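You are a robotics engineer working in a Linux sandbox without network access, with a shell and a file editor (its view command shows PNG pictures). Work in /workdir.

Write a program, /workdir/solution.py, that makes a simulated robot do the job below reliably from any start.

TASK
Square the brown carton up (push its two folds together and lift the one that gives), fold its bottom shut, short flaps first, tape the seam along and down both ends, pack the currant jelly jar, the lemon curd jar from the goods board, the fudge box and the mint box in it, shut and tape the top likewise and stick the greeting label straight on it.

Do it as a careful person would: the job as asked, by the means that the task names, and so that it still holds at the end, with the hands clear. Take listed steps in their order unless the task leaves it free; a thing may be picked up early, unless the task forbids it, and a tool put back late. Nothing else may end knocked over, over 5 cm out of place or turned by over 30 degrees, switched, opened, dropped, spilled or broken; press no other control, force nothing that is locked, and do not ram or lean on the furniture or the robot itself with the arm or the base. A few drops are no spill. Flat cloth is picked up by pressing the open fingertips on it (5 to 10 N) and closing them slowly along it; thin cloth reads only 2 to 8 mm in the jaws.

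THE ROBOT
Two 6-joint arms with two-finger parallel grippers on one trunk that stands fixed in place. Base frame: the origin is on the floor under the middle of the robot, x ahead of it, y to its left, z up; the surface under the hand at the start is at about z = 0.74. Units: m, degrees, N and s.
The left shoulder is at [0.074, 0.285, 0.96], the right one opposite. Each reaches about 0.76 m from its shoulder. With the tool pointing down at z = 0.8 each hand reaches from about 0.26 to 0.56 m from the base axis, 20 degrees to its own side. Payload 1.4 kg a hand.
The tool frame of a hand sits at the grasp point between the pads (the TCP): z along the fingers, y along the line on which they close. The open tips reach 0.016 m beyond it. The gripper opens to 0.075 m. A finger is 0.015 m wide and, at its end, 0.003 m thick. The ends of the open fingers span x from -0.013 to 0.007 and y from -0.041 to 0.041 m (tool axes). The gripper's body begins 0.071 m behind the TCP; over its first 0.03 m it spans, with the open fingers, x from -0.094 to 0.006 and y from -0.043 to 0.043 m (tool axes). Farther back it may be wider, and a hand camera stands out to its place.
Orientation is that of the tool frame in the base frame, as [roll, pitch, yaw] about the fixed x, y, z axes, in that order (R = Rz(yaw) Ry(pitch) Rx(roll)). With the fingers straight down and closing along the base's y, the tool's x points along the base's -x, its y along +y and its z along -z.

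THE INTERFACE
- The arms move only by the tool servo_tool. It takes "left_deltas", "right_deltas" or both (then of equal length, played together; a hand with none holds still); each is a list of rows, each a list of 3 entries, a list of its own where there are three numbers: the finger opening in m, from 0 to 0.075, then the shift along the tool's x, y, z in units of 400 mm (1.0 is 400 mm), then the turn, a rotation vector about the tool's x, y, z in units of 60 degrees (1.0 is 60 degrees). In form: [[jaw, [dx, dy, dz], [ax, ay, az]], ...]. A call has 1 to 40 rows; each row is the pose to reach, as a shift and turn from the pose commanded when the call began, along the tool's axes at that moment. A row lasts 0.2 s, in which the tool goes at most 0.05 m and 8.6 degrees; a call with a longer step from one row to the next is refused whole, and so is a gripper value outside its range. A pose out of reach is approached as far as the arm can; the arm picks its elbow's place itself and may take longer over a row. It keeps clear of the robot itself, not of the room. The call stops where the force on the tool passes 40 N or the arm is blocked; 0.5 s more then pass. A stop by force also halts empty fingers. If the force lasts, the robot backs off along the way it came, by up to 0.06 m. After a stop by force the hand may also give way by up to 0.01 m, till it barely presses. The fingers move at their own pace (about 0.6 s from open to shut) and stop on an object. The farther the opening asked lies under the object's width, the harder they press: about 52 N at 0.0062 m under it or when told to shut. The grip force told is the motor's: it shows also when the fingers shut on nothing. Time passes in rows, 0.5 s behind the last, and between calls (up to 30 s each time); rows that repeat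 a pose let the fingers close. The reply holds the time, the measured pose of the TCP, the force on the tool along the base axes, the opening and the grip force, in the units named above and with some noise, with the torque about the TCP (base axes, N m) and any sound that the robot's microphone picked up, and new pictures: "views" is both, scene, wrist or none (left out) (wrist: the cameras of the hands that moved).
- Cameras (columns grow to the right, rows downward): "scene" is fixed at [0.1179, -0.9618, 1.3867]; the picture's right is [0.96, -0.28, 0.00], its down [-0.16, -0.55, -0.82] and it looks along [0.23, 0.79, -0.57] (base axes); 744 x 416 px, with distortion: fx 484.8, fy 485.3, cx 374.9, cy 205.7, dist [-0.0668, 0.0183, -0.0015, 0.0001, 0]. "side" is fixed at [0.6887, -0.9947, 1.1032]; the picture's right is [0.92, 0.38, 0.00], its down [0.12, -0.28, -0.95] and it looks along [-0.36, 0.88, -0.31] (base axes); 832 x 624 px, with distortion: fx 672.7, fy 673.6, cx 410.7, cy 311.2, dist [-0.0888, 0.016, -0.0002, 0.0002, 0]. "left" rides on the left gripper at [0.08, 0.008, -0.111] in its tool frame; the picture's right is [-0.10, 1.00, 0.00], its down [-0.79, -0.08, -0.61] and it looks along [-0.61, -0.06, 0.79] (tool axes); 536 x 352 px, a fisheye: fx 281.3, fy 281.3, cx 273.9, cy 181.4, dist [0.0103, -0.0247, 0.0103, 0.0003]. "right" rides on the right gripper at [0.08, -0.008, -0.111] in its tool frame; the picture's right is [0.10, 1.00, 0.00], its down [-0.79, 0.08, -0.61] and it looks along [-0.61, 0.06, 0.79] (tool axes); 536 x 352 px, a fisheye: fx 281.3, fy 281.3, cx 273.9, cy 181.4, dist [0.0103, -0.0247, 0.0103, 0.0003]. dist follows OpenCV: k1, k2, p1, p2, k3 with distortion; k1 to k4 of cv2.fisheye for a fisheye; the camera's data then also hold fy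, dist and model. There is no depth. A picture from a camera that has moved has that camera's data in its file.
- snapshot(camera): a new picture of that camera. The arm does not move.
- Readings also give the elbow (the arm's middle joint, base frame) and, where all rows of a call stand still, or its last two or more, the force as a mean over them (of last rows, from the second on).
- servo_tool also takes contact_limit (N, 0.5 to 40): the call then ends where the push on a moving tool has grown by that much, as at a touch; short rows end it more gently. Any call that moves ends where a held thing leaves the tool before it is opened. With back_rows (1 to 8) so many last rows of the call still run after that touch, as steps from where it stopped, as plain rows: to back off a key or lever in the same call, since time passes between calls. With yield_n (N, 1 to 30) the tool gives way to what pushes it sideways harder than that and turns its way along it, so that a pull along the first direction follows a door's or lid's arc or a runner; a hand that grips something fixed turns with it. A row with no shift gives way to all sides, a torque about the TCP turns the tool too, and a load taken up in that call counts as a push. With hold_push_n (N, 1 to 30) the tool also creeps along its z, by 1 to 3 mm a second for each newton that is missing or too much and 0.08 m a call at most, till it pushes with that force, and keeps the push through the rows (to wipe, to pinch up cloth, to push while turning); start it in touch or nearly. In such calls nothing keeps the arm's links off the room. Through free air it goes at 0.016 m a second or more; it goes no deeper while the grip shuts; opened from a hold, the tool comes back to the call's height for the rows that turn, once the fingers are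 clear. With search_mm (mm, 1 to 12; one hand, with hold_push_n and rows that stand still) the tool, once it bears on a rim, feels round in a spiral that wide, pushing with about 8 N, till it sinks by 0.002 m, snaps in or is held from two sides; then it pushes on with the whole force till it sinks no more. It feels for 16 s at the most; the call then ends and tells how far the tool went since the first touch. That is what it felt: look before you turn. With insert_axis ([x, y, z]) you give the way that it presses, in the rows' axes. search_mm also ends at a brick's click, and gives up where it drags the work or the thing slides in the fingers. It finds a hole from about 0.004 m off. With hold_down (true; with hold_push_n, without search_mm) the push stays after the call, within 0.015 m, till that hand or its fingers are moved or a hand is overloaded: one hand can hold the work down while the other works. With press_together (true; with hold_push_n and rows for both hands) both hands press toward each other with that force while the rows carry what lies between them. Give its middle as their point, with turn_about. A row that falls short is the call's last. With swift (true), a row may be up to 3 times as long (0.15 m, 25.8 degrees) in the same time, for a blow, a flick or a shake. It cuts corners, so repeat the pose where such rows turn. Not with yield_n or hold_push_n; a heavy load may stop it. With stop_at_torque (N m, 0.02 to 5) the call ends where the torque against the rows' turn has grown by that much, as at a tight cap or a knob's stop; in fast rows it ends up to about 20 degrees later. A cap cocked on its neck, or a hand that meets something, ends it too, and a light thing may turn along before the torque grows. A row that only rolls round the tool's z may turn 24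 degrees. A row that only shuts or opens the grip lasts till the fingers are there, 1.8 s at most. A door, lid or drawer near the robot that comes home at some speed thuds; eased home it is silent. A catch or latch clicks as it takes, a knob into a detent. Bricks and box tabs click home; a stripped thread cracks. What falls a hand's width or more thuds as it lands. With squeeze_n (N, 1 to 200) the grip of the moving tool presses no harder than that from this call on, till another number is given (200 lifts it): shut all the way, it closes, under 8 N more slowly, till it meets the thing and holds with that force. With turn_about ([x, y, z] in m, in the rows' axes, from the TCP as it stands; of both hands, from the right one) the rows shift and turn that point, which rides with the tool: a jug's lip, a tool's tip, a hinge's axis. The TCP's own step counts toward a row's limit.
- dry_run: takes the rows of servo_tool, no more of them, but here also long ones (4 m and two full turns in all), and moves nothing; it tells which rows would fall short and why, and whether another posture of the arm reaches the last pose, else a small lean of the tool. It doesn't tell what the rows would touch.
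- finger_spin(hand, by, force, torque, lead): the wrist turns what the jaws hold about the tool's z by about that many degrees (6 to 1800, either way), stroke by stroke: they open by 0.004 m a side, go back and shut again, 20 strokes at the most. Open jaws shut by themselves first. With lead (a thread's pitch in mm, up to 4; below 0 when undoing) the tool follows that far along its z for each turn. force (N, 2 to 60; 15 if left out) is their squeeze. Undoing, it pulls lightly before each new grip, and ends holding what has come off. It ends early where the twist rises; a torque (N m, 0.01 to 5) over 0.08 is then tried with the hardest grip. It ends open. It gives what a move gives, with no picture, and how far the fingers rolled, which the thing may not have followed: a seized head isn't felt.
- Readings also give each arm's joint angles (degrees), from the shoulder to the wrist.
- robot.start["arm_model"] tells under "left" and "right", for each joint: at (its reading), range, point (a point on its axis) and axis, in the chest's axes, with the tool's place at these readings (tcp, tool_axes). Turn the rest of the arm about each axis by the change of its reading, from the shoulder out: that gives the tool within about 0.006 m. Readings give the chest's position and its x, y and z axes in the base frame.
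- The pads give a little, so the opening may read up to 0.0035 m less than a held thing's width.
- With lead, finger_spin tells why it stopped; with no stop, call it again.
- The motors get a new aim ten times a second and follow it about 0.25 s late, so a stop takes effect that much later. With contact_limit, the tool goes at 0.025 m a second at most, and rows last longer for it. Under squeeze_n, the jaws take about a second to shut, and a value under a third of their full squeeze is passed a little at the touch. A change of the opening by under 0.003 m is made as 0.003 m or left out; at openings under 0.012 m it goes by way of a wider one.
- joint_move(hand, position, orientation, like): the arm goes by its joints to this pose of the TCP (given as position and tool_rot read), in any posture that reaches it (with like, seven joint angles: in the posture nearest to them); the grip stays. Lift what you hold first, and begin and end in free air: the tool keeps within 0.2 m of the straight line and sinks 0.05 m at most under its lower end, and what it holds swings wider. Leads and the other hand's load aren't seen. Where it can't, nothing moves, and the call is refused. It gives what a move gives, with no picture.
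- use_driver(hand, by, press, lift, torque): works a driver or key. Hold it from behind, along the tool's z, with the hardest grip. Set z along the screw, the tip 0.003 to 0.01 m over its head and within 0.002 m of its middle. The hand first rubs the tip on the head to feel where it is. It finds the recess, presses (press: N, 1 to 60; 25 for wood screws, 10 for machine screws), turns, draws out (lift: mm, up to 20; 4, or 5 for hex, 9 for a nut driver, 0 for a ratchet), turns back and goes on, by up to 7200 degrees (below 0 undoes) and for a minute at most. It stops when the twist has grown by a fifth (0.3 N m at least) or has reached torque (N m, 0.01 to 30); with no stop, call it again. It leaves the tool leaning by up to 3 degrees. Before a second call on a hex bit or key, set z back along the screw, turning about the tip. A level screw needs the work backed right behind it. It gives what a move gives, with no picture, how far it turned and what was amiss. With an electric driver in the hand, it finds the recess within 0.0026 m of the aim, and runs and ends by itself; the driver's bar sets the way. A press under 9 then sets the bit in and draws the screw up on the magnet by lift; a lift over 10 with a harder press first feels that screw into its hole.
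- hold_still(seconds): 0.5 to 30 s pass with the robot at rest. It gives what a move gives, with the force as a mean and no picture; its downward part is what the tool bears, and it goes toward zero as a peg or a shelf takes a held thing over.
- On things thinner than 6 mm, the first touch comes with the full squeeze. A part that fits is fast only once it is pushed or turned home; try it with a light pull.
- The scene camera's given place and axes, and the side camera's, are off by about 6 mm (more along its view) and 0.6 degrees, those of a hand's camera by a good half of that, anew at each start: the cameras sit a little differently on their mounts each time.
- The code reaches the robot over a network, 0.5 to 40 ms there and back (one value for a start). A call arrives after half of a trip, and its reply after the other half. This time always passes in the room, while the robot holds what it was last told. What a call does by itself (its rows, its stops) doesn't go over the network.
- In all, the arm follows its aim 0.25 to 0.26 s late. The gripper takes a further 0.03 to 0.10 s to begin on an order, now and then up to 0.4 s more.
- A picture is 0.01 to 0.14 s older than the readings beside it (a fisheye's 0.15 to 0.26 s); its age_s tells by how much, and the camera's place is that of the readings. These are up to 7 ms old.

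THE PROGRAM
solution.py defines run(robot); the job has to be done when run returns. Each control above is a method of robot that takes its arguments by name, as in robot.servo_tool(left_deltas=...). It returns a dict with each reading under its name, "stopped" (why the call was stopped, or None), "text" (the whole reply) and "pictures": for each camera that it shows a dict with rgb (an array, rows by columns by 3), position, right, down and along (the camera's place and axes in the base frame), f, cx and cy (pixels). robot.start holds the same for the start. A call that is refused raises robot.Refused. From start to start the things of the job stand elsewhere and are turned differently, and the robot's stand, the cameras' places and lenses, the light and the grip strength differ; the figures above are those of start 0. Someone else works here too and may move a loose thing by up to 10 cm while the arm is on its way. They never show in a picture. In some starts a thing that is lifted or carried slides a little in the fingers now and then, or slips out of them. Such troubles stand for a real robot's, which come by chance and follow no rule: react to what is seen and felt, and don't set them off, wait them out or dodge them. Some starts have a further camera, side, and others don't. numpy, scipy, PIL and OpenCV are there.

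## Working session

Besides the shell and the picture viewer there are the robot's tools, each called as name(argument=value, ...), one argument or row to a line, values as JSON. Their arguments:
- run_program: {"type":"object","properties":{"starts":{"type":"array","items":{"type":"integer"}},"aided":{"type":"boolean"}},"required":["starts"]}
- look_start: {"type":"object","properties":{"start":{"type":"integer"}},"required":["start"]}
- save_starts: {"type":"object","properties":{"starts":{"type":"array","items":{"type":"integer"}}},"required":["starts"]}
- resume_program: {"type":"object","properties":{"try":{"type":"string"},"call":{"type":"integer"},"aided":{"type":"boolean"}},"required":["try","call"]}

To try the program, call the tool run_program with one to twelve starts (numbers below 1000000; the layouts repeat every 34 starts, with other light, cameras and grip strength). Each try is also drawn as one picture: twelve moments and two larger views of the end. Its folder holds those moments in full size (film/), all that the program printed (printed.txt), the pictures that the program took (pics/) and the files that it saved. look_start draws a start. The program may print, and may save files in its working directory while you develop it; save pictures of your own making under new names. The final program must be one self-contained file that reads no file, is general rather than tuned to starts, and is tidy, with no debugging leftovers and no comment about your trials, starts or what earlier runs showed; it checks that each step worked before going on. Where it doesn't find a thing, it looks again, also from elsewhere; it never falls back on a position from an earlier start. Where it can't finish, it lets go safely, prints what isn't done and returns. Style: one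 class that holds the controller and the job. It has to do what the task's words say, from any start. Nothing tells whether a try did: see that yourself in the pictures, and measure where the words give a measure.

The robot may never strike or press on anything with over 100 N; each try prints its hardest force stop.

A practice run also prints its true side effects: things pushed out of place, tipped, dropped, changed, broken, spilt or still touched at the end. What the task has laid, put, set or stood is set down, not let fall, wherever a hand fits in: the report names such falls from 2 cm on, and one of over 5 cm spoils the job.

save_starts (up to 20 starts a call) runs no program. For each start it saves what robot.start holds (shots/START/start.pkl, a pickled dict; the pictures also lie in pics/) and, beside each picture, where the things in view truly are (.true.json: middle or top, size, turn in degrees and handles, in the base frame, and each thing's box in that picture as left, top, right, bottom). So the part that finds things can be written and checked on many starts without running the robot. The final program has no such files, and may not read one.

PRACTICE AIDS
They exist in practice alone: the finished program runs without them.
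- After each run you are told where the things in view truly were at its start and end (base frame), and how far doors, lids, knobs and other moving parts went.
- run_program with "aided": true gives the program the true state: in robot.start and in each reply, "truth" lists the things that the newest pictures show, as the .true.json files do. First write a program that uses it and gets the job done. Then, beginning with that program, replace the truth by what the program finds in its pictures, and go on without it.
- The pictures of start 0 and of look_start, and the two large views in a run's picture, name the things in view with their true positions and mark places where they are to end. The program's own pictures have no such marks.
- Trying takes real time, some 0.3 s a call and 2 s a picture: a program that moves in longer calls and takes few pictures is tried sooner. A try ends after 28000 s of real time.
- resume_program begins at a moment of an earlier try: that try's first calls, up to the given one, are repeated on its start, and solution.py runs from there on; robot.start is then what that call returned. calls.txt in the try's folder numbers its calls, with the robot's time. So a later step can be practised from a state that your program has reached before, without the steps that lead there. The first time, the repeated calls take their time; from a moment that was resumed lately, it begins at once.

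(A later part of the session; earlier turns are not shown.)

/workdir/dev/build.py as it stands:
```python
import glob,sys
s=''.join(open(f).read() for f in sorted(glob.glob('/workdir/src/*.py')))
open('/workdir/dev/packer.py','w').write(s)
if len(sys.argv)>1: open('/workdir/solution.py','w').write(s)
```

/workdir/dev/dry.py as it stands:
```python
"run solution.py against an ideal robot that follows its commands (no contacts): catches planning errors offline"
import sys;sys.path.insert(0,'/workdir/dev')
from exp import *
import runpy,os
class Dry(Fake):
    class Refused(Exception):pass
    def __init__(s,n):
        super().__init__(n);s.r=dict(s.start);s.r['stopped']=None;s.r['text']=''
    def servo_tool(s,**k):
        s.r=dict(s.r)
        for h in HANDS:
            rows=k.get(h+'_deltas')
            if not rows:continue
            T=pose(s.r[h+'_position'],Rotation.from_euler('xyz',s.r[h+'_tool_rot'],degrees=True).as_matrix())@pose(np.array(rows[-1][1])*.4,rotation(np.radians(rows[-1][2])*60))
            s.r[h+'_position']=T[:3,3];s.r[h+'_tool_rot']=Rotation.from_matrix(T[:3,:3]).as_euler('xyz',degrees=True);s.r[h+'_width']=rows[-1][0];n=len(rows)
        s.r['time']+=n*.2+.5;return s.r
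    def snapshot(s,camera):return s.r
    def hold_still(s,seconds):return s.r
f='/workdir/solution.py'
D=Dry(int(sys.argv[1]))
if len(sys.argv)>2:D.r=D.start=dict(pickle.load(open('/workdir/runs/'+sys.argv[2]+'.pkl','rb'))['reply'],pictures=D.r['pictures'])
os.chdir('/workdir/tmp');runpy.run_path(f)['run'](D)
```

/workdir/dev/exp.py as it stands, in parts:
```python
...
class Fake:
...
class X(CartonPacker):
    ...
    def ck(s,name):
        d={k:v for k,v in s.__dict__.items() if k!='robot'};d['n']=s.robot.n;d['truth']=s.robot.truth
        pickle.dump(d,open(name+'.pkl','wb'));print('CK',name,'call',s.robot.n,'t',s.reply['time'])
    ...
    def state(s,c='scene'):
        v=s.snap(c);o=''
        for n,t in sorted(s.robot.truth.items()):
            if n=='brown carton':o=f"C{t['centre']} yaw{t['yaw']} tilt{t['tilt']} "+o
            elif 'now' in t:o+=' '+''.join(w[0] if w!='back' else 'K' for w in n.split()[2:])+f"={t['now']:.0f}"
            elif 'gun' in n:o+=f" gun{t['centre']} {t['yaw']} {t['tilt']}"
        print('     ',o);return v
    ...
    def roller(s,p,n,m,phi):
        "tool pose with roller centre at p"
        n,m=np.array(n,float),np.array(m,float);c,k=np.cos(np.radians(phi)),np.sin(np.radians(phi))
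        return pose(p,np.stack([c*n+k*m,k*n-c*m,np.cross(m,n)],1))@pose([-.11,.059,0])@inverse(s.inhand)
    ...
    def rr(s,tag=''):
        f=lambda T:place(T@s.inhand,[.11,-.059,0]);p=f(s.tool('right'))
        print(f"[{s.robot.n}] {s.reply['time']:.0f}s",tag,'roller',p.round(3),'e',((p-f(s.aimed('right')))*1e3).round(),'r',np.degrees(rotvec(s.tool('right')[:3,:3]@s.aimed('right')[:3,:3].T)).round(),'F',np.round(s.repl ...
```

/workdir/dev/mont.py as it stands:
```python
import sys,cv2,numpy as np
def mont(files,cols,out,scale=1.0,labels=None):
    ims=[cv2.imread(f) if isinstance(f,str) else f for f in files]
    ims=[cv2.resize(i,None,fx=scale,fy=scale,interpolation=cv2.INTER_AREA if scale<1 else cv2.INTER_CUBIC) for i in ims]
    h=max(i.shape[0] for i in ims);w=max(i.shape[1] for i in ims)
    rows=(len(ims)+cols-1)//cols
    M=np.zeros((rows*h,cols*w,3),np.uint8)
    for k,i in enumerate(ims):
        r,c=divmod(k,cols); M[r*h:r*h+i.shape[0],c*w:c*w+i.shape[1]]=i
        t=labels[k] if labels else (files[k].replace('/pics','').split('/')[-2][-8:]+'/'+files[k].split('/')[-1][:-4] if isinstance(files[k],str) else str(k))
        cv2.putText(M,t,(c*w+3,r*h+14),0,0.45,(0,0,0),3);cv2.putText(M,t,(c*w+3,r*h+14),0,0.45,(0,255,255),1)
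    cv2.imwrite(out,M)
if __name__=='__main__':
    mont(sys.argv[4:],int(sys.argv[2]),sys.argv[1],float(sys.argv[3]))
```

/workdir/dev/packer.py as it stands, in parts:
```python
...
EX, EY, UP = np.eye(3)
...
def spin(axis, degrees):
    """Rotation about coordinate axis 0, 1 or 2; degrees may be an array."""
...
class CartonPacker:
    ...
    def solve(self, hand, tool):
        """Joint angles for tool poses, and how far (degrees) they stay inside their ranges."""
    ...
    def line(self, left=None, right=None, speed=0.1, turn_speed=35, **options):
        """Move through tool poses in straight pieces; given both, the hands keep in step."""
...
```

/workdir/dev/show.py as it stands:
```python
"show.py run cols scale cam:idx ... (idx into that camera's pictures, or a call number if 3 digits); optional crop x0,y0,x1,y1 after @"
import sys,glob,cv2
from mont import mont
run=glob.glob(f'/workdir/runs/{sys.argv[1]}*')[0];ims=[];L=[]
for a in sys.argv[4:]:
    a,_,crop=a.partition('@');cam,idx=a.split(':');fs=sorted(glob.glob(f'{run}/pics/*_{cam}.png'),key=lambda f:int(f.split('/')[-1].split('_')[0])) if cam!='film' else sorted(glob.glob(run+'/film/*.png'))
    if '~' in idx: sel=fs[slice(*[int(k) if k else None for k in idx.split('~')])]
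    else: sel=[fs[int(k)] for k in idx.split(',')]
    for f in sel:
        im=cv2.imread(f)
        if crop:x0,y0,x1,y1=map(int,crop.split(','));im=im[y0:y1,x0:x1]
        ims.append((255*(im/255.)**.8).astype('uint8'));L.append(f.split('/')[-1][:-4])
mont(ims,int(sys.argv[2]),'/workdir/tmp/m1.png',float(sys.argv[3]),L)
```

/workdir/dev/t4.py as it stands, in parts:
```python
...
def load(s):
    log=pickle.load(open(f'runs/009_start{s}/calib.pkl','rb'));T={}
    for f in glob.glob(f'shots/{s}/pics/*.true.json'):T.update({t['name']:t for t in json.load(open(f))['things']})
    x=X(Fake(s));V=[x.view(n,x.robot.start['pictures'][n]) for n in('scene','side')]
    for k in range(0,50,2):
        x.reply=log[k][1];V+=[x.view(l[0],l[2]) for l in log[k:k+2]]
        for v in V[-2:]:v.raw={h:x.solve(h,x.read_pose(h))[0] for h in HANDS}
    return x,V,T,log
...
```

resume_program(
  try="019_start3",
  call=6,
  aided=true,
)

```text
start 3: the program ran to its end; ended at 25 s after 16 calls; force stops 0; side effects: visit gun is still touched; picture: runs/020_start3/film.png
truly, at the start (base frame, m): brown carton middle [0.469, -0.156, 0.742], turned -86.0 degrees; currant jelly jar middle [0.5, 0.061, 0.784], turned 170.0 degrees; brown carton inside top [0.425, -0.159, 0.818], turned -86.0 degrees; lemon curd jar middle [0.411, 0.077, 0.784], turned 170.0 degrees; fudge box middle [0.516, 0.155, 0.769], turned 170.0 degrees; mint box middle [0.427, 0.17, 0.769], turned 170.0 degrees; greeting label middle [0.71, 0.081, 0.815], turned -79.0 degrees; brown carton left bottom flap middle [0.382, -0.132, 0.748], turned to 0.0 degrees (shut 90.0, open 0.0); brown carton front bottom flap middle [0.38, -0.162, 0.742], turned to 0.0 degrees (shut 90.0, open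 0.0); brown carton left wall middle [0.467, -0.126, 0.748], turned to 2.0 degrees (shut 90.0, open 0.0); brown carton back bottom flap middle [0.391, -0.312, 0.751], turned to 0.0 degrees (shut 90.0, open 0.0); brown carton right bottom flap middle [0.397, -0.341, 0.744], turned to -0.0 degrees (shut 90.0, open 0.0); brown carton left top flap middle [0.552, -0.12, 0.748], turned to 0.0 degrees (shut 90.0, open 0.0); goods board middle [0.463, 0.115, 0.744], turned 170.0 degrees; brown carton back wall middle [0.479, -0.305, 0.751], turned to 178.0 degrees (shut 90.0, open 0.0); brown carton front top flap middle [0.558, -0.15, 0.742], turned to 0.0 degrees (shut 90.0, open 0.0)
truly, at the end (base frame, m): brown carton middle [0.469, -0.156, 0.742], turned -86.0 degrees; currant jelly jar middle [0.5, 0.061, 0.784], turned 170.0 degrees; brown carton inside top [0.425, -0.159, 0.818], turned -86.0 degrees; lemon curd jar middle [0.411, 0.077, 0.784], turned 170.0 degrees; fudge box middle [0.516, 0.155, 0.769], turned 170.0 degrees; mint box middle [0.427, 0.17, 0.769], turned 170.0 degrees; greeting label middle [0.71, 0.081, 0.815], turned -79.0 degrees; red tape gun middle [0.418, -0.253, 0.91], turned -3.0 degrees; brown carton back bottom flap middle [0.391, -0.312, 0.751], turned to 0.0 degrees (shut 90.0, open 0.0); brown carton right bottom flap middle [0.397, -0.341, 0.744], turned to -0.0 degrees (shut 90.0, open 0.0); brown carton front bottom flap middle [0.38, -0.162, 0.742], turned to 0.0 degrees (shut 90.0, open 0.0); brown carton back wall middle [0.479, -0.305, 0.751], turned to 178.0 degrees (shut 90.0, open 0.0); brown carton left bottom flap middle [0.382, -0.132, 0.748], turned to 0.0 degrees (shut 90.0, open 0.0); brown carton right wall middle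 [0.482, -0.336, 0.744], turned to 2.0 degrees (shut 90.0, open 0.0); brown carton left wall middle [0.467, -0.126, 0.748], turned to 2.0 degrees (shut 90.0, open 0.0); brown carton back top flap middle [0.568, -0.299, 0.75], turned to 0.5 degrees (shut 90.0, open 0.0)
truly, parts that move: brown carton left bottom flap turns from 90 (shut) to 0 (open) degrees: 0 at the start, 0 to 0 on the way, 0 at the end; brown carton front bottom flap turns from 90 (shut) to 0 (open) degrees: 0 at the start, 0 to 0 on the way, 0 at the end; brown carton left wall turns from 90 (shut) to 0 (open) degrees: 2 at the start, 2 to 2 on the way, 2 at the end; brown carton back bottom flap turns from 90 (shut) to 0 (open) degrees: 0 at the start, 0 to 0 on the way, 0 at the end; brown carton right bottom flap turns from 90 (shut) to 0 (open) degrees: -0 at the start, -0 to -0 on the way, -0 at the end; brown carton left top flap turns from 90 (shut) to 0 (open) degrees: 0 at the start, 0 to 0 on the way, 0 at the end; brown carton back wall turns from 90 (shut) to 0 (open) degrees: 178 at the start, 178 to 178 on the way, 178 at the end; brown carton front top flap turns from 90 (shut) to 0 (open) degrees: 0 at the start, 0 to 0.1 on the way, 0.1 at the end
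[8] 12s up roller [ 0.684 -0.582  0.86 ] e [-2.  0. -7.] r [-0.  1. -0.] F [-3.  2. -5.] w 0.0218
[-0.0677 -2.6258 -1.7839 -0.5872 -0.3187  0.0496] [ 0.0138 -2.0819 -1.5137 -0.5846 -0.2386  0.0172]
[[-17.  37.  83.  55.  30.  60.]
 [-27.  14. 127.  52.  31.  39.]
 [-12.  93.  14. 132.  45.  78.]]
[10] 17s over roller [ 0.554 -0.25   0.795] e [-6. -0. -5.] r [-0.  1. -0.] F [ 0. -1. -5.] w 0.0218
[-0.0532 -2.0521 -1.1643 -0.2531 -0.798  -0.0714] [-0.0074 -1.6349 -1.0575 -0.1081 -0.7048 -0.0485]
      C[0.469, -0.156, 0.742] yaw-86.0 tilt0  Kbf=0 Ktf=0 Kw=178 ftf=0 lw=2 rbf=-0 rtf=-0 rw=2 gun[0.532, -0.248, 0.949] 1.0 90
CK over call 12 t 17.1
[13] 19s down roller [ 0.565 -0.261  0.76 ] e [  5. -11.  -5.] r [-3. -1.  0.] F [-1.  0.  2.] w 0.0218
      C[0.469, -0.156, 0.742] yaw-86.0 tilt0  Kbf=0 Ktf=0 Kw=178 ftf=0 lw=2 rbf=-0 rtf=-0 rw=2 gun[0.536, -0.253, 0.911] -4.0 87
CK down call 14 t 19.2
[15] 21s 0.53 roller [ 0.541 -0.259  0.76 ] e [11. -9. -5.] r [-2. -3.  1.] F [ 4. -3.  1.] w 0.0218
      C[0.469, -0.156, 0.742] yaw-86.0 tilt0  Kbf=0 Ktf=0 Kw=178 fbf=0 lw=2 rbf=-0 rtf=-0 rw=2 gun[0.508, -0.252, 0.91] -3.0 87
[17] 23s 0.49 roller [ 0.501 -0.26   0.76 ] e [ 11. -10.  -5.] r [-3. -3.  1.] F [ 3. -1. -0.] w 0.0218
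      C[0.469, -0.156, 0.742] yaw-86.0 tilt0  Kbf=0 Ktf=0 Kw=178 fbf=0 lbf=0 lw=2 rbf=-0 rw=2 gun[0.468, -0.252, 0.91] -3.0 87
[19] 25s 0.44 roller [ 0.45 -0.26  0.76] e [ 10. -10.  -5.] r [-2. -2.  1.] F [ 3. -1. -0.] w 0.0218
      C[0.469, -0.156, 0.742] yaw-86.0 tilt0  Kbf=0 Ktf=0 Kw=178 fbf=0 lbf=0 lw=2 rbf=-0 rw=2 gun[0.418, -0.253, 0.91] -3.0 87
CK rolled call 22 t 24.8
```

```bash
cd /workdir/dev && python3 show.py 020 3 1 side:1,2,4,5@200,100,736,452 right:-2,-1 scene:-1@150,30,686,382
```

```text
Traceback (most recent call last):
  File "/workdir/dev/show.py", line 8, in <module>
    else: sel=[fs[int(k)] for k in idx.split(',')]
               ~~^^^^^^^^
IndexError: list index out of range
```

View /workdir/tmp/m1.png

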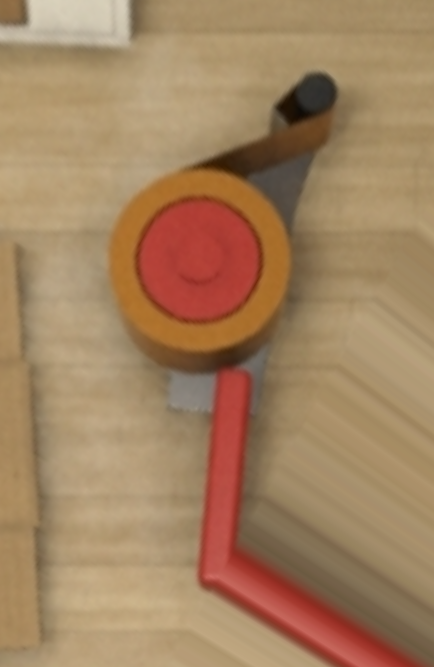

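```bash
cd /workdir/dev && ls ../runs/020_start3/pics | grep png | tr '\n' ' '; python3 show.py 020 3 1 side:-5,-4,-2,-1@200,100,736,452 right:-1 scene:-1@150,30,686,382
```

```text
015_side.png 016_right.png 018_side.png 020_side.png 023_side.png 025_side.png 026_right.png 027_scene.png 
```

View /workdir/tmp/m1.png

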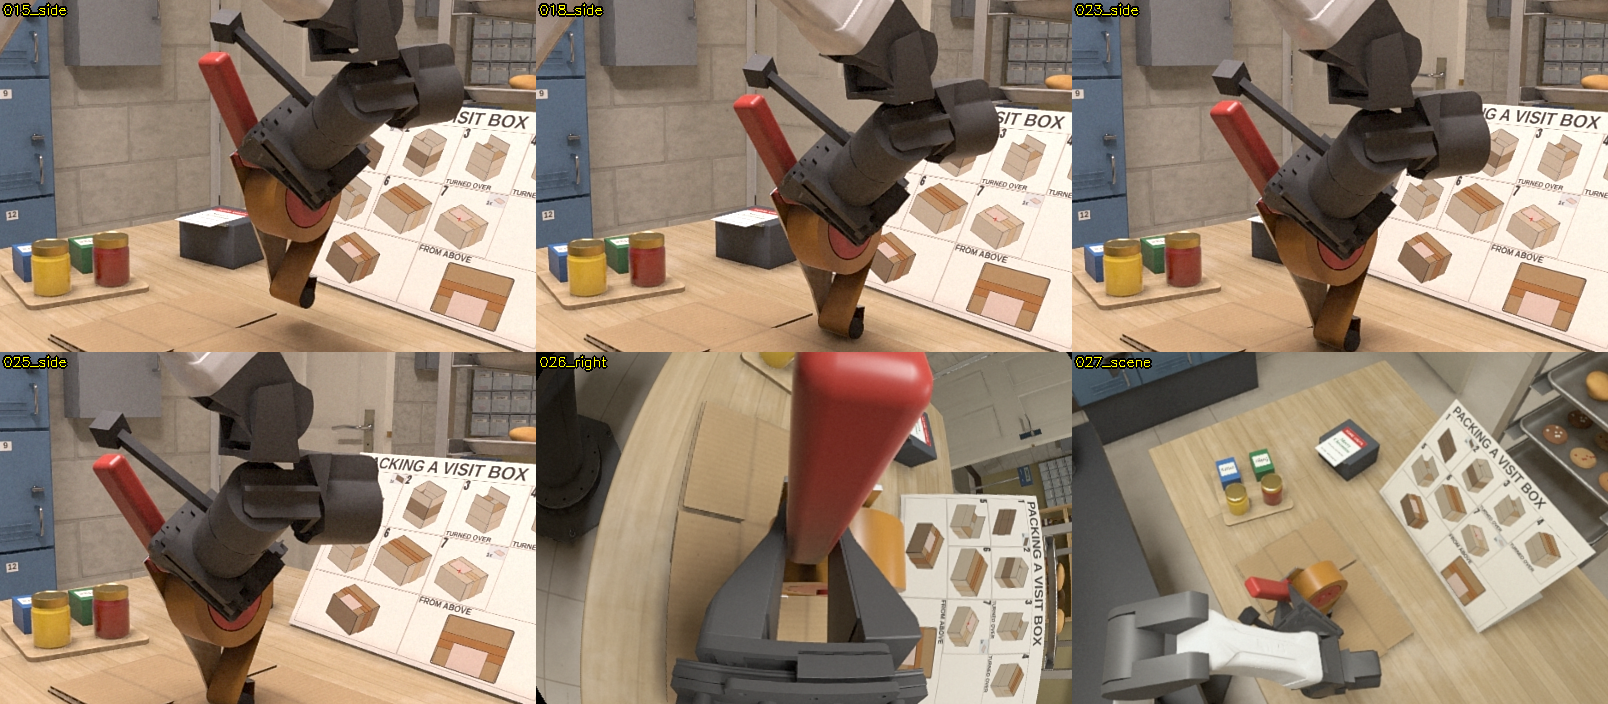

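```bash
cd /workdir/dev && python3 show.py 020 2 2.4 side:-4,-2,-1@340,340,660,520 scene:-1@330,200,650,380
```

```text
(no output)
```

View /workdir/tmp/m1.png

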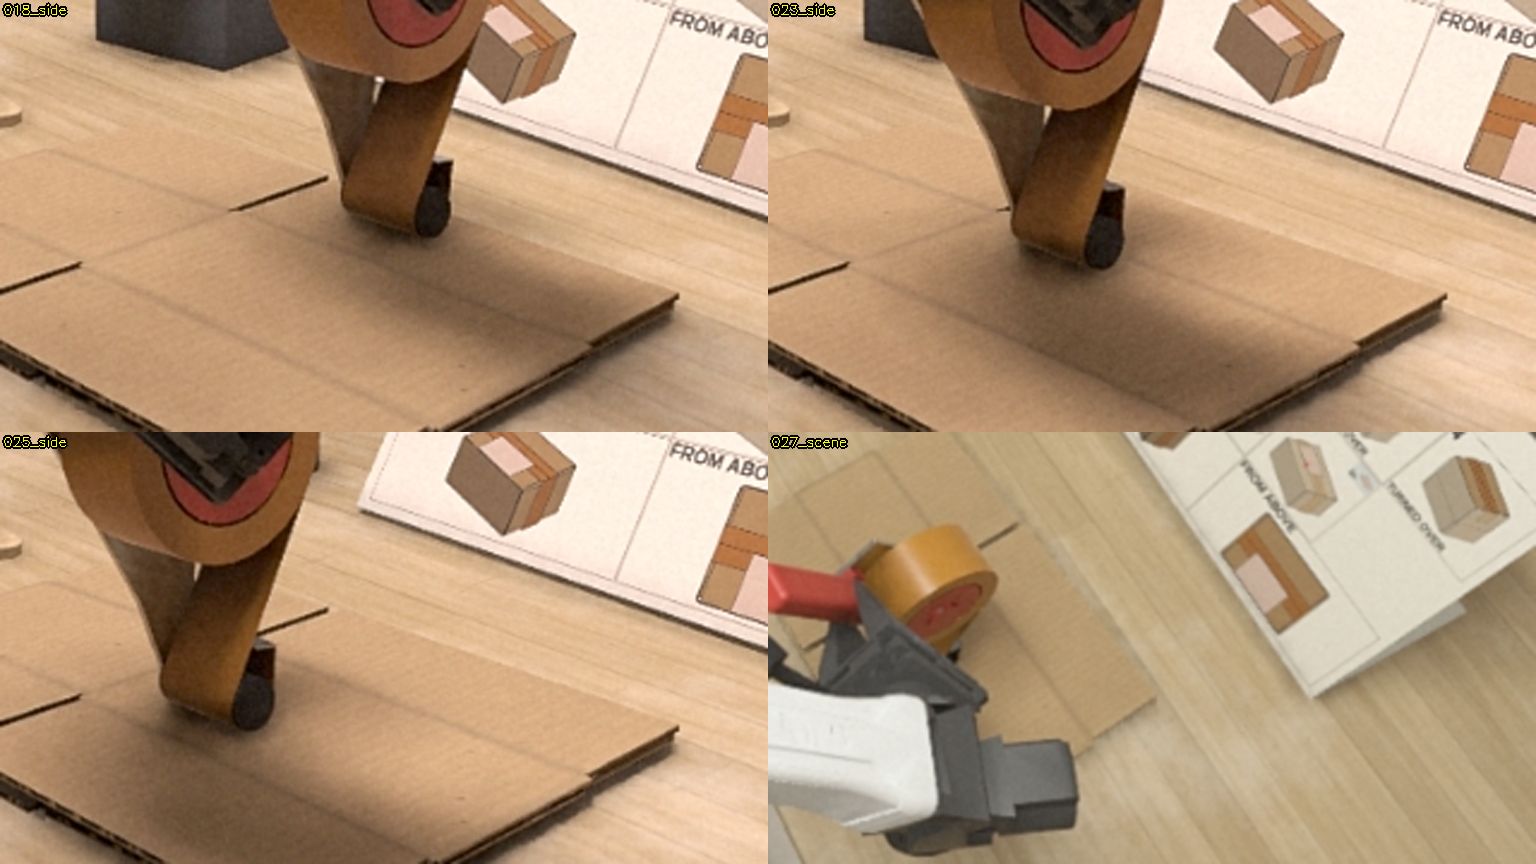

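```bash
cd /workdir && cat > solution.py <<'E'
import sys;sys.path.insert(0,'/workdir/dev')
from exp import *
def run(robot):
    b=X(robot,'020_start3/over');b.load['right'].mass=.46
    def P(x,y,z,phi,t):
        return b.roller([x,y,z],spin(0,t)@-UP,-EX,phi)
    for y,phi,t,F in((-.24,-30,7,6),(-.30,-30,3,15),(-.36,10,3,8)):
        b.line(right=P(.52,y,.79,phi,t),push={'right':0*UP},hold=1)
        b.line(right=P(.52,y,.763,phi,t),speed=.04,push={'right':[0*UP,-F*UP]},hold=2);b.rr((phi,t,F))
        b.line(right=P(.44,y,.763,phi,t),speed=.04,hold=1);b.rr();b.state('side');b.ck(f'y{-y*100:.0f}')
        b.line(right=P(.44,y,.79,phi,t),speed=.06,push={'right':0*UP},hold=1);b.rr('up');b.state('side')
E
python3 dev/dry.py 3 020_start3/over | grep -v "C\[" | tail -4; cat runs/020_start3/calls.txt | tail -12 | cut -c1-80
```

```text
[20] 28s (-30, 3, 15) roller [ 0.472 -0.356  0.687] e [-48. -56. -76.] r [-13.   7.   3.] F [ 0. -1. -5.] w 0.0
[21] 31s  roller [ 0.403 -0.353  0.709] e [-37. -53. -54.] r [-13.   4.   5.] F [ 0. -1. -5.] w 0.0
CK y30 call 22 t 30.6
[23] 32s up roller [ 0.432 -0.305  0.796] e [-8. -5.  6.] r [-1.  2. -2.] F [ 0. -1. -5.] w 0.0
11 17.1 s snapshot
12 17.2 s snapshot
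13 19.2 s servo_tool
14 19.2 s snapshot
15 20.8 s servo_tool
16 20.8 s snapshot
17 22.6 s servo_tool
18 22.6 s snapshot
19 24.8 s servo_tool
20 24.9 s snapshot
21 24.9 s snapshot
22 25.0 s snapshotTraceback (most recent call last):
  File "/workdir/dev/dry.py", line 22, in <module>
    os.chdir('/workdir/tmp');runpy.run_path(f)['run'](D)
                             ~~~~~~~~~~~~~~~~~~~~~~~~^^^
  File "/workdir/solution.py", line 8, in run
    b.line(right=P(.52,y,.79,phi,t),push={'right':0*UP},hold=1)
    ~~~~~~^^^^^^^^^^^^^^^^^^^^^^^^^^^^^^^^^^^^^^^^^^^^^^^^^^^^^
  File "/workdir/dev/packer.py", line 426, in line
    raise Unfinished(f"a place is out of the {h} arm's reach")
packer.Unfinished: a place is out of the right arm's reach
```

```bash
cd /workdir && sed -i 's/(-.36,10,3,8)/(-.21,0,3,8)/; s/\.52,y/.50,y/g; s/\.44,y/.42,y/g' solution.py && python3 dev/dry.py 3 020_start3/over 2>&1| grep -v "C\[" | tail -3
```

```text
[27] 39s  roller [ 0.39  -0.242  0.728] e [-30. -32. -35.] r [-6.  5.  1.] F [ 0. -1. -5.] w 0.0
CK y21 call 28 t 39.00000000000001
[29] 40s up roller [ 0.41  -0.208  0.793] e [-10.   2.   3.] r [ 0.  3. -2.] F [ 0. -1. -5.] w 0.0
```

resume_program(
  try="020_start3",
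  call=12,
  aided=true,
)

```text
start 3: the program ran to its end; ended at 42 s after 18 calls; force stops 0; side effects: visit gun is still touched; picture: runs/021_start3/film.png
truly, at the start (base frame, m): brown carton middle [0.469, -0.156, 0.742], turned -86.0 degrees; currant jelly jar middle [0.5, 0.061, 0.784], turned 170.0 degrees; brown carton inside top [0.425, -0.159, 0.818], turned -86.0 degrees; lemon curd jar middle [0.411, 0.077, 0.784], turned 170.0 degrees; fudge box middle [0.516, 0.155, 0.769], turned 170.0 degrees; mint box middle [0.427, 0.17, 0.769], turned 170.0 degrees; greeting label middle [0.71, 0.081, 0.815], turned -79.0 degrees; brown carton left bottom flap middle [0.382, -0.132, 0.748], turned to 0.0 degrees (shut 90.0, open 0.0); brown carton front bottom flap middle [0.38, -0.162, 0.742], turned to 0.0 degrees (shut 90.0, open 0.0); brown carton left wall middle [0.467, -0.126, 0.748], turned to 2.0 degrees (shut 90.0, open 0.0); brown carton back bottom flap middle [0.391, -0.312, 0.751], turned to 0.0 degrees (shut 90.0, open 0.0); brown carton right bottom flap middle [0.397, -0.341, 0.744], turned to -0.0 degrees (shut 90.0, open 0.0); brown carton left top flap middle [0.552, -0.12, 0.748], turned to 0.0 degrees (shut 90.0, open 0.0); goods board middle [0.463, 0.115, 0.744], turned 170.0 degrees; brown carton back wall middle [0.479, -0.305, 0.751], turned to 178.0 degrees (shut 90.0, open 0.0); brown carton front top flap middle [0.558, -0.15, 0.742], turned to 0.0 degrees (shut 90.0, open 0.0)
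truly, at the end (base frame, m): brown carton middle [0.469, -0.156, 0.742], turned -86.0 degrees; currant jelly jar middle [0.5, 0.061, 0.784], turned 170.0 degrees; brown carton inside top [0.425, -0.159, 0.818], turned -86.0 degrees; lemon curd jar middle [0.411, 0.077, 0.784], turned 170.0 degrees; fudge box middle [0.516, 0.155, 0.769], turned 170.0 degrees; mint box middle [0.427, 0.17, 0.769], turned 170.0 degrees; greeting label middle [0.71, 0.081, 0.815], turned -79.0 degrees; red tape gun middle [0.473, -0.214, 0.933], turned 80.0 degrees; brown carton back wall middle [0.479, -0.305, 0.751], turned to 178.0 degrees (shut 90.0, open 0.0); brown carton left wall middle [0.467, -0.126, 0.748], turned to 2.0 degrees (shut 90.0, open 0.0); brown carton back bottom flap middle [0.391, -0.312, 0.751], turned to 0.0 degrees (shut 90.0, open 0.0); brown carton front bottom flap middle [0.38, -0.162, 0.742], turned to 0.1 degrees (shut 90.0, open 0.0); brown carton left bottom flap middle [0.382, -0.132, 0.748], turned to -0.0 degrees (shut 90.0, open 0.0); brown carton right wall middle [0.482, -0.336, 0.744], turned to 2.0 degrees (shut 90.0, open 0.0); brown carton back top flap middle [0.568, -0.299, 0.751], turned to 0.0 degrees (shut 90.0, open 0.0); brown carton right bottom flap middle [0.397, -0.341, 0.744], turned to 0.0 degrees (shut 90.0, open 0.0)
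truly, parts that move: brown carton left bottom flap turns from 90 (shut) to 0 (open) degrees: 0 at the start, 0 to 0 on the way, -0 at the end; brown carton front bottom flap turns from 90 (shut) to 0 (open) degrees: 0 at the start, 0 to 0.1 on the way, 0.1 at the end; brown carton left wall turns from 90 (shut) to 0 (open) degrees: 2 at the start, 2 to 2 on the way, 2 at the end; brown carton back bottom flap turns from 90 (shut) to 0 (open) degrees: 0 at the start, 0 to 0 on the way, 0 at the end; brown carton right bottom flap turns from 90 (shut) to 0 (open) degrees: -0 at the start, -0 to -0 on the way, 0 at the end; brown carton left top flap turns from 90 (shut) to 0 (open) degrees: 0 at the start, 0 to 0 on the way, -0 at the end; brown carton back wall turns from 90 (shut) to 0 (open) degrees: 178 at the start, 178 to 178 on the way, 178 at the end; brown carton front top flap turns from 90 (shut) to 0 (open) degrees: 0 at the start, 0 to 0.1 on the way, 0.1 at the end
[14] 20s (-30, 7, 6) roller [ 0.505 -0.247  0.761] e [ 5. -7. -2.] r [-2. -2.  0.] F [-1.  1.  2.] w 0.0218
[15] 23s  roller [ 0.433 -0.248  0.76 ] e [13. -8. -3.] r [-2. -3.  1.] F [ 2. -1. -2.] w 0.0218
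      C[0.469, -0.156, 0.742] yaw-86.0 tilt0  Kbf=0 Ktf=0 Kw=178 fbf=0 lbf=0 lw=2 rbf=-0 rw=2 gun[0.399, -0.258, 0.91] 13.0 97
CK y24 call 16 t 23.3
[17] 25s up roller [ 0.416 -0.24   0.788] e [-4.  0. -2.] r [-0.  1.  0.] F [-1.  1. -6.] w 0.0218
      C[0.469, -0.156, 0.742] yaw-86.0 tilt0  Kbf=0 Ktf=0 Kw=178 fbf=0 lbf=0 lw=2 rbf=-0 rw=2 gun[0.394, -0.255, 0.94] 17.0 99
[20] 28s (-30, 3, 15) roller [ 0.526 -0.321  0.76 ] e [ 26. -21.  -3.] r [-5. -6.  2.] F [-1.  1.  9.] w 0.0218
[21] 31s  roller [ 0.468 -0.333  0.76 ] e [ 48. -33.  -3.] r [ -8. -11.   2.] F [ 4. -2.  4.] w 0.0218
      C[0.469, -0.156, 0.745] yaw-86.0 tilt2  Kbf=0 Ktf=0 Kw=178 fbf=0 lbf=-0 rbf=0 rtf=0 rw=2 gun[0.413, -0.319, 0.901] 1.0 86
CK y30 call 22 t 31.0
[23] 32s up roller [ 0.416 -0.301  0.788] e [-4. -1. -2.] r [-0.  0.  0.] F [ 1. -0. -5.] w 0.0218
      C[0.469, -0.156, 0.742] yaw-86.0 tilt0  Kbf=0 Ktf=0 Kw=178 fbf=0 lbf=-0 rbf=0 rtf=0 rw=2 gun[0.393, -0.305, 0.941] 10.0 95
[26] 37s (0, 3, 8) roller [ 0.499 -0.212  0.764] e [-1. -2.  1.] r [-0.  1. -1.] F [ 2. -1.  6.] w 0.0218
[27] 40s  roller [ 0.415 -0.207  0.764] e [-5.  3.  1.] r [ 1.  1. -1.] F [ 4. -0.  4.] w 0.0218
      C[0.469, -0.156, 0.742] yaw-86.0 tilt0  Kbf=0 Ktf=0 Kw=178 fbf=0 ftf=0 lbf=-0 lw=2 rw=2 gun[0.472, -0.213, 0.907] 88.0 96
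CK y21 call 28 t 40.2
[29] 42s up roller [ 0.414 -0.211  0.787] e [-6. -1. -3.] r [-0.  1.  0.] F [ 1. -0. -5.] w 0.0218
      C[0.469, -0.156, 0.742] yaw-86.0 tilt0  Kbf=0 Ktf=0 Kw=178 fbf=0 lbf=-0 lw=2 rbf=0 rw=2 gun[0.473, -0.214, 0.933] 80.0 96
```

```bash
cd /workdir/dev && python3 show.py 021 3 1.6 side:-6~@340,330,660,530
```

```text
(no output)
```

View /workdir/tmp/m1.png

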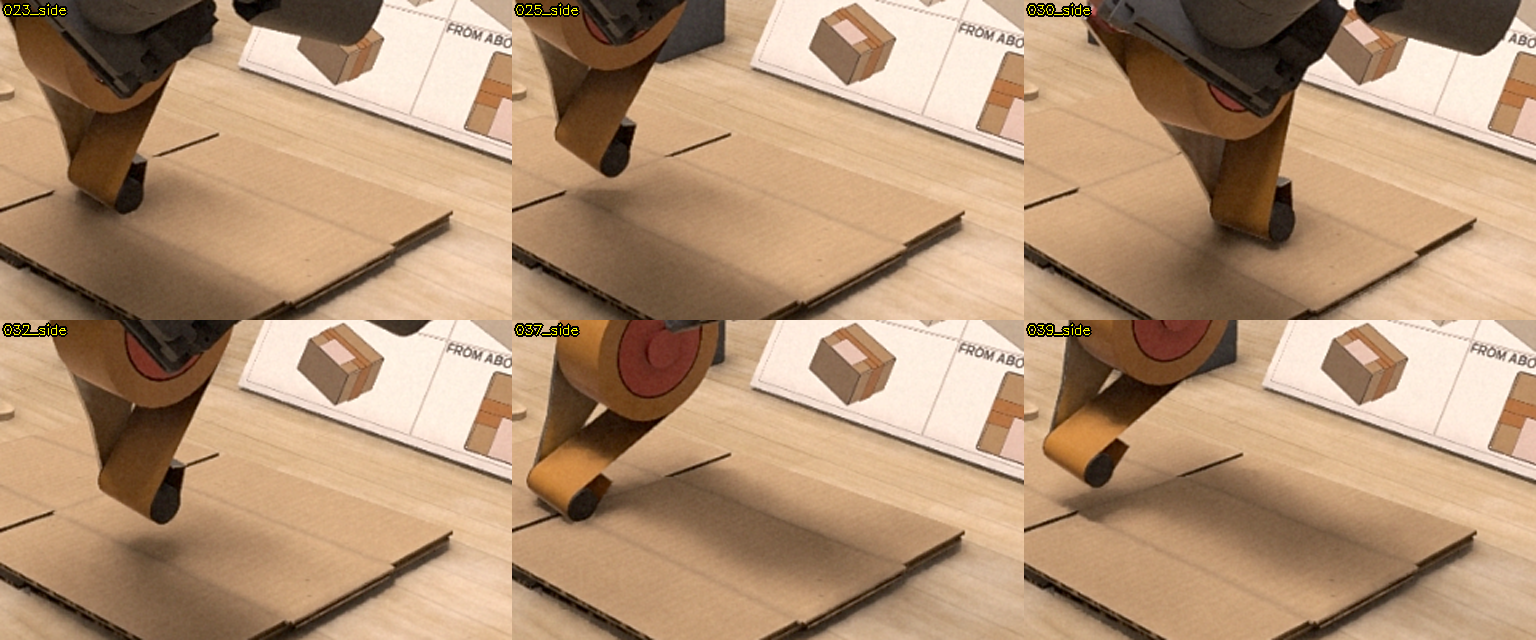

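```bash
cd /workdir && cat > solution.py <<'E'
import sys;sys.path.insert(0,'/workdir/dev')
from exp import *
def run(robot):
    b=X(robot,'020_start3/over');b.load['right'].mass=.46
    def P(x,y,z,phi,t):
        return b.roller([x,y,z],spin(0,t)@-UP,-EX,phi)
    for x0,x1,y,phi,t,F in((.49,.41,-.122,-25,1,8),(.42,.36,-.125,38,0,8),(.40,.47,-.2,0,-1,8),(.50,.44,-.2,-60,0,5)):
        b.line(right=P(x0,y,.79,phi,t),push={'right':0*UP},hold=1)
        b.line(right=P(x0,y,.763,phi,t),speed=.04,push={'right':[0*UP,-F*UP]},hold=5);b.rr((phi,t,F))
        b.line(right=P(x1,y,.763,phi,t),speed=.03,hold=1);b.rr();b.state('side');b.ck(f'p{phi}')
        b.line(right=P(x1,y,.80,phi,t),speed=.06,push={'right':0*UP},hold=1);b.rr('up');b.state('side')
E
python3 dev/dry.py 3 020_start3/over 2>&1| grep -v "C\[" | tail -3
```

```text
  File "/workdir/dev/packer.py", line 426, in line
    raise Unfinished(f"a place is out of the {h} arm's reach")
packer.Unfinished: a place is out of the right arm's reach
```

```bash
cd /workdir && python3 - <<'E'
import sys;sys.path.insert(0,'/workdir/dev')
from exp import *
b=X(Fake(3),'020_start3/over')
for x,y,phi in((.49,-.122,-25),(.41,-.122,-25),(.42,-.125,38),(.38,-.2,38),(.36,-.25,38),(.36,-.2,30),(.36,-.125,38),(.4,-.2,0),(.47,-.2,0),(.5,-.2,-60),(.44,-.2,-60),(.55,-.2,-60)):
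    q,m=b.solve('right',b.roller([x,y,.78],-UP,-EX,phi));print(x,y,phi,np.degrees(q).round(),m.round())
E
```

```text
0.49 -0.122 -25 [  1.  17. 117.  19.  35.  91.] 19.0
0.41 -0.122 -25 [  1.   1. 136.  16.  36.  92.] 19.0
0.42 -0.125 38 [  0.  85.  14. 119.  35.  90.] -107.0
0.38 -0.2 38 [ -8.  86.  14. 127.  40.  80.] -70.0
0.36 -0.25 38 [-14.  86.  14. 131.  45.  73.] -64.0
0.36 -0.2 30 [ -9.  63.  51. 105.  40.  77.] -16.0
0.36 -0.125 38 [  0.  72.  38. 107.  35.  90.] -18.0
0.4 -0.2 0 [-11.  32.  92.  71.  36.  71.] 18.0
0.47 -0.2 0 [-9. 47. 66. 79. 36. 74.] 10.0
0.5 -0.2 -60 [-17.  14. 154. -28.  22.  66.] 9.0
0.44 -0.2 -60 [-23.   4. 163. -14.  19.  53.] 6.0
0.55 -0.2 -60 [-14.  22. 143. -30.  24.  72.] 11.0
```

```bash
cd /workdir && sed -i 's/(.42,.36,-.125,38,0,8)/(.40,.36,-.125,18,0,8)/' solution.py && python3 dev/dry.py 3 020_start3/over 2>&1| grep -v "C\[" | tail -1
```

```text
[35] 52s up roller [ 0.434 -0.199  0.811] e [-6.  1. 11.] r [-1. -0.  2.] F [ 0. -1. -5.] w 0.0
```

resume_program(
  try="020_start3",
  call=12,
  aided=true,
)

```text
start 3: the program ran to its end; ended at 53 s after 24 calls; force stops 0; side effects: visit gun is still touched; picture: runs/022_start3/film.png
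truly, at the start (base frame, m): brown carton middle [0.469, -0.156, 0.742], turned -86.0 degrees; currant jelly jar middle [0.5, 0.061, 0.784], turned 170.0 degrees; brown carton inside top [0.425, -0.159, 0.818], turned -86.0 degrees; lemon curd jar middle [0.411, 0.077, 0.784], turned 170.0 degrees; fudge box middle [0.516, 0.155, 0.769], turned 170.0 degrees; mint box middle [0.427, 0.17, 0.769], turned 170.0 degrees; greeting label middle [0.71, 0.081, 0.815], turned -79.0 degrees; brown carton left bottom flap middle [0.382, -0.132, 0.748], turned to 0.0 degrees (shut 90.0, open 0.0); brown carton front bottom flap middle [0.38, -0.162, 0.742], turned to 0.0 degrees (shut 90.0, open 0.0); brown carton left wall middle [0.467, -0.126, 0.748], turned to 2.0 degrees (shut 90.0, open 0.0); brown carton back bottom flap middle [0.391, -0.312, 0.751], turned to 0.0 degrees (shut 90.0, open 0.0); brown carton right bottom flap middle [0.397, -0.341, 0.744], turned to -0.0 degrees (shut 90.0, open 0.0); brown carton left top flap middle [0.552, -0.12, 0.748], turned to 0.0 degrees (shut 90.0, open 0.0); goods board middle [0.463, 0.115, 0.744], turned 170.0 degrees; brown carton back wall middle [0.479, -0.305, 0.751], turned to 178.0 degrees (shut 90.0, open 0.0); brown carton front top flap middle [0.558, -0.15, 0.742], turned to 0.0 degrees (shut 90.0, open 0.0)
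truly, at the end (base frame, m): brown carton middle [0.479, -0.156, 0.742], turned -89.0 degrees; currant jelly jar middle [0.5, 0.061, 0.784], turned 170.0 degrees; brown carton inside top [0.434, -0.156, 0.818], turned -89.0 degrees; lemon curd jar middle [0.411, 0.077, 0.784], turned 170.0 degrees; fudge box middle [0.516, 0.155, 0.769], turned 170.0 degrees; mint box middle [0.427, 0.17, 0.769], turned 170.0 degrees; greeting label middle [0.71, 0.081, 0.815], turned -79.0 degrees; red tape gun middle [0.342, -0.198, 0.924], turned 3.0 degrees; brown carton front bottom flap middle [0.39, -0.157, 0.742], turned to 0.1 degrees (shut 90.0, open 0.0); brown carton left bottom flap middle [0.394, -0.127, 0.748], turned to 0.3 degrees (shut 90.0, open 0.0); brown carton back bottom flap middle [0.392, -0.307, 0.751], turned to 0.4 degrees (shut 90.0, open 0.0); brown carton right bottom flap middle [0.397, -0.337, 0.744], turned to -0.0 degrees (shut 90.0, open 0.0); brown carton left wall middle [0.478, -0.126, 0.748], turned to 2.0 degrees (shut 90.0, open 0.0); brown carton back wall middle [0.481, -0.306, 0.751], turned to 178.0 degrees (shut 90.0, open 0.0); brown carton right wall middle [0.482, -0.336, 0.744], turned to 2.0 degrees (shut 90.0, open 0.0); brown carton left top flap middle [0.563, -0.124, 0.748], turned to 0.0 degrees (shut 90.0, open 0.0)
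truly, parts that move: brown carton left bottom flap turns from 90 (shut) to 0 (open) degrees: 0 at the start, 0 to 0.4 on the way, 0.3 at the end; brown carton front bottom flap turns from 90 (shut) to 0 (open) degrees: 0 at the start, -0.1 to 0.1 on the way, 0.1 at the end; brown carton left wall turns from 90 (shut) to 0 (open) degrees: 2 at the start, 2 to 2 on the way, 2 at the end; brown carton back bottom flap turns from 90 (shut) to 0 (open) degrees: 0 at the start, 0 to 0.4 on the way, 0.4 at the end; brown carton right bottom flap turns from 90 (shut) to 0 (open) degrees: -0 at the start, -0 to -0 on the way, -0 at the end; brown carton left top flap turns from 90 (shut) to 0 (open) degrees: 0 at the start, 0 to 0 on the way, 0 at the end; brown carton back wall turns from 90 (shut) to 0 (open) degrees: 178 at the start, 178 to 178 on the way, 178 at the end; brown carton front top flap turns from 90 (shut) to 0 (open) degrees: 0 at the start, 0 to 0 on the way, 0 at the end
[14] 22s (-25, 1, 8) roller [ 0.491 -0.13   0.759] e [ 1. -8. -4.] r [-2. -0. -0.] F [-1.  0.  5.] w 0.0218
[15] 25s  roller [ 0.424 -0.133  0.759] e [ 14. -11.  -4.] r [-3. -3. -0.] F [3. 0. 0.] w 0.0218
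      C[0.469, -0.156, 0.742] yaw-86.0 tilt0  Kbf=0 Kw=178 fbf=0 ftf=0 lbf=0 ltf=0 lw=2 rbf=-0 gun[0.405, -0.126, 0.91] 2.0 90
CK p-25 call 16 t 25.3
[17] 27s up roller [ 0.409 -0.125  0.799] e [-1. -3. -1.] r [-1.  0. -0.] F [ 0. -1. -6.] w 0.0218
      C[0.469, -0.156, 0.742] yaw-86.0 tilt0  Kbf=0 Kw=178 fbf=0 ftf=0 lbf=0 ltf=0 lw=2 rbf=-0 gun[0.398, -0.122, 0.954] 7.0 93
[20] 31s (18, 0, 8) roller [ 0.377 -0.13   0.763] e [-23.  -5.  -0.] r [-2.  5. -1.] F [-2.  1.  4.] w 0.0218
[21] 34s  roller [ 0.327 -0.136  0.755] e [-33. -11.  -8.] r [-3.  7. -0.] F [ 4. -1. -1.] w 0.0218
      C[0.473, -0.156, 0.742] yaw-87.0 tilt0  Kbf=0 Ktf=0 Kw=178 fbf=-0 ftf=0 lbf=0 ltf=0 lw=2 gun[0.436, -0.127, 0.861] -178.0 89
CK p18 call 22 t 33.6
[23] 35s up roller [ 0.356 -0.129  0.799] e [-4. -4. -1.] r [-1.  1.  0.] F [-3. -0. -6.] w 0.0218
      C[0.479, -0.156, 0.742] yaw-89.0 tilt0  Kbf=0 Ktf=0 Kw=178 fbf=-0 ftf=0 lbf=0 ltf=0 lw=2 gun[0.454, -0.12, 0.92] 172.0 92
[26] 39s (0, -1, 8) roller [ 0.396 -0.207  0.763] e [-4. -7. -0.] r [-1.  1. -0.] F [ 3. -2.  7.] w 0.0218
[27] 42s  roller [ 0.439 -0.202  0.764] e [-31.  -2.   1.] r [-1.  6. -1.] F [-6.  2.  3.] w 0.0218
      C[0.479, -0.156, 0.742] yaw-89.0 tilt0  Ktf=0 Kw=178 fbf=0 ftf=0 lbf=0 ltf=0 lw=2 rw=2 gun[0.507, -0.196, 0.901] 176.0 90
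CK p0 call 28 t 42.3
[29] 44s up roller [ 0.464 -0.201  0.796] e [-6. -1. -4.] r [-0.  1. -0.] F [-0. -0. -6.] w 0.0218
      C[0.479, -0.156, 0.742] yaw-89.0 tilt0  Ktf=0 Kw=178 fbf=0 ftf=0 lbf=0 ltf=0 lw=2 rw=2 gun[0.523, -0.193, 0.941] 81.0 92
[32] 49s (-60, 0, 5) roller [ 0.501 -0.206  0.758] e [ 1. -6. -5.] r [-2. -1. -0.] F [ 0.  1. -0.] w 0.0218
[33] 52s  roller [ 0.444 -0.21   0.756] e [  4. -10.  -7.] r [-3. -1. -0.] F [ 3. -0. -6.] w 0.0218
      C[0.479, -0.156, 0.742] yaw-89.0 tilt0  Kbf=0 Kw=178 fbf=0 lbf=0 ltf=0 lw=2 rbf=-0 rw=2 gun[0.345, -0.201, 0.874] 1.0 88
CK p-60 call 34 t 51.6
[35] 53s up roller [ 0.439 -0.199  0.802] e [-1.  1.  2.] r [ 0. -0.  0.] F [-1.  4. -3.] w 0.0218
      C[0.479, -0.156, 0.742] yaw-89.0 tilt0  Kbf=0 Kw=178 fbf=0 lbf=0 ltf=0 lw=2 rbf=-0 rw=2 gun[0.342, -0.198, 0.924] 3.0 92
```

```bash
cd /workdir/dev && python3 show.py 022 4 1.3 side:-8~@300,320,600,520
```

```text
(no output)
```

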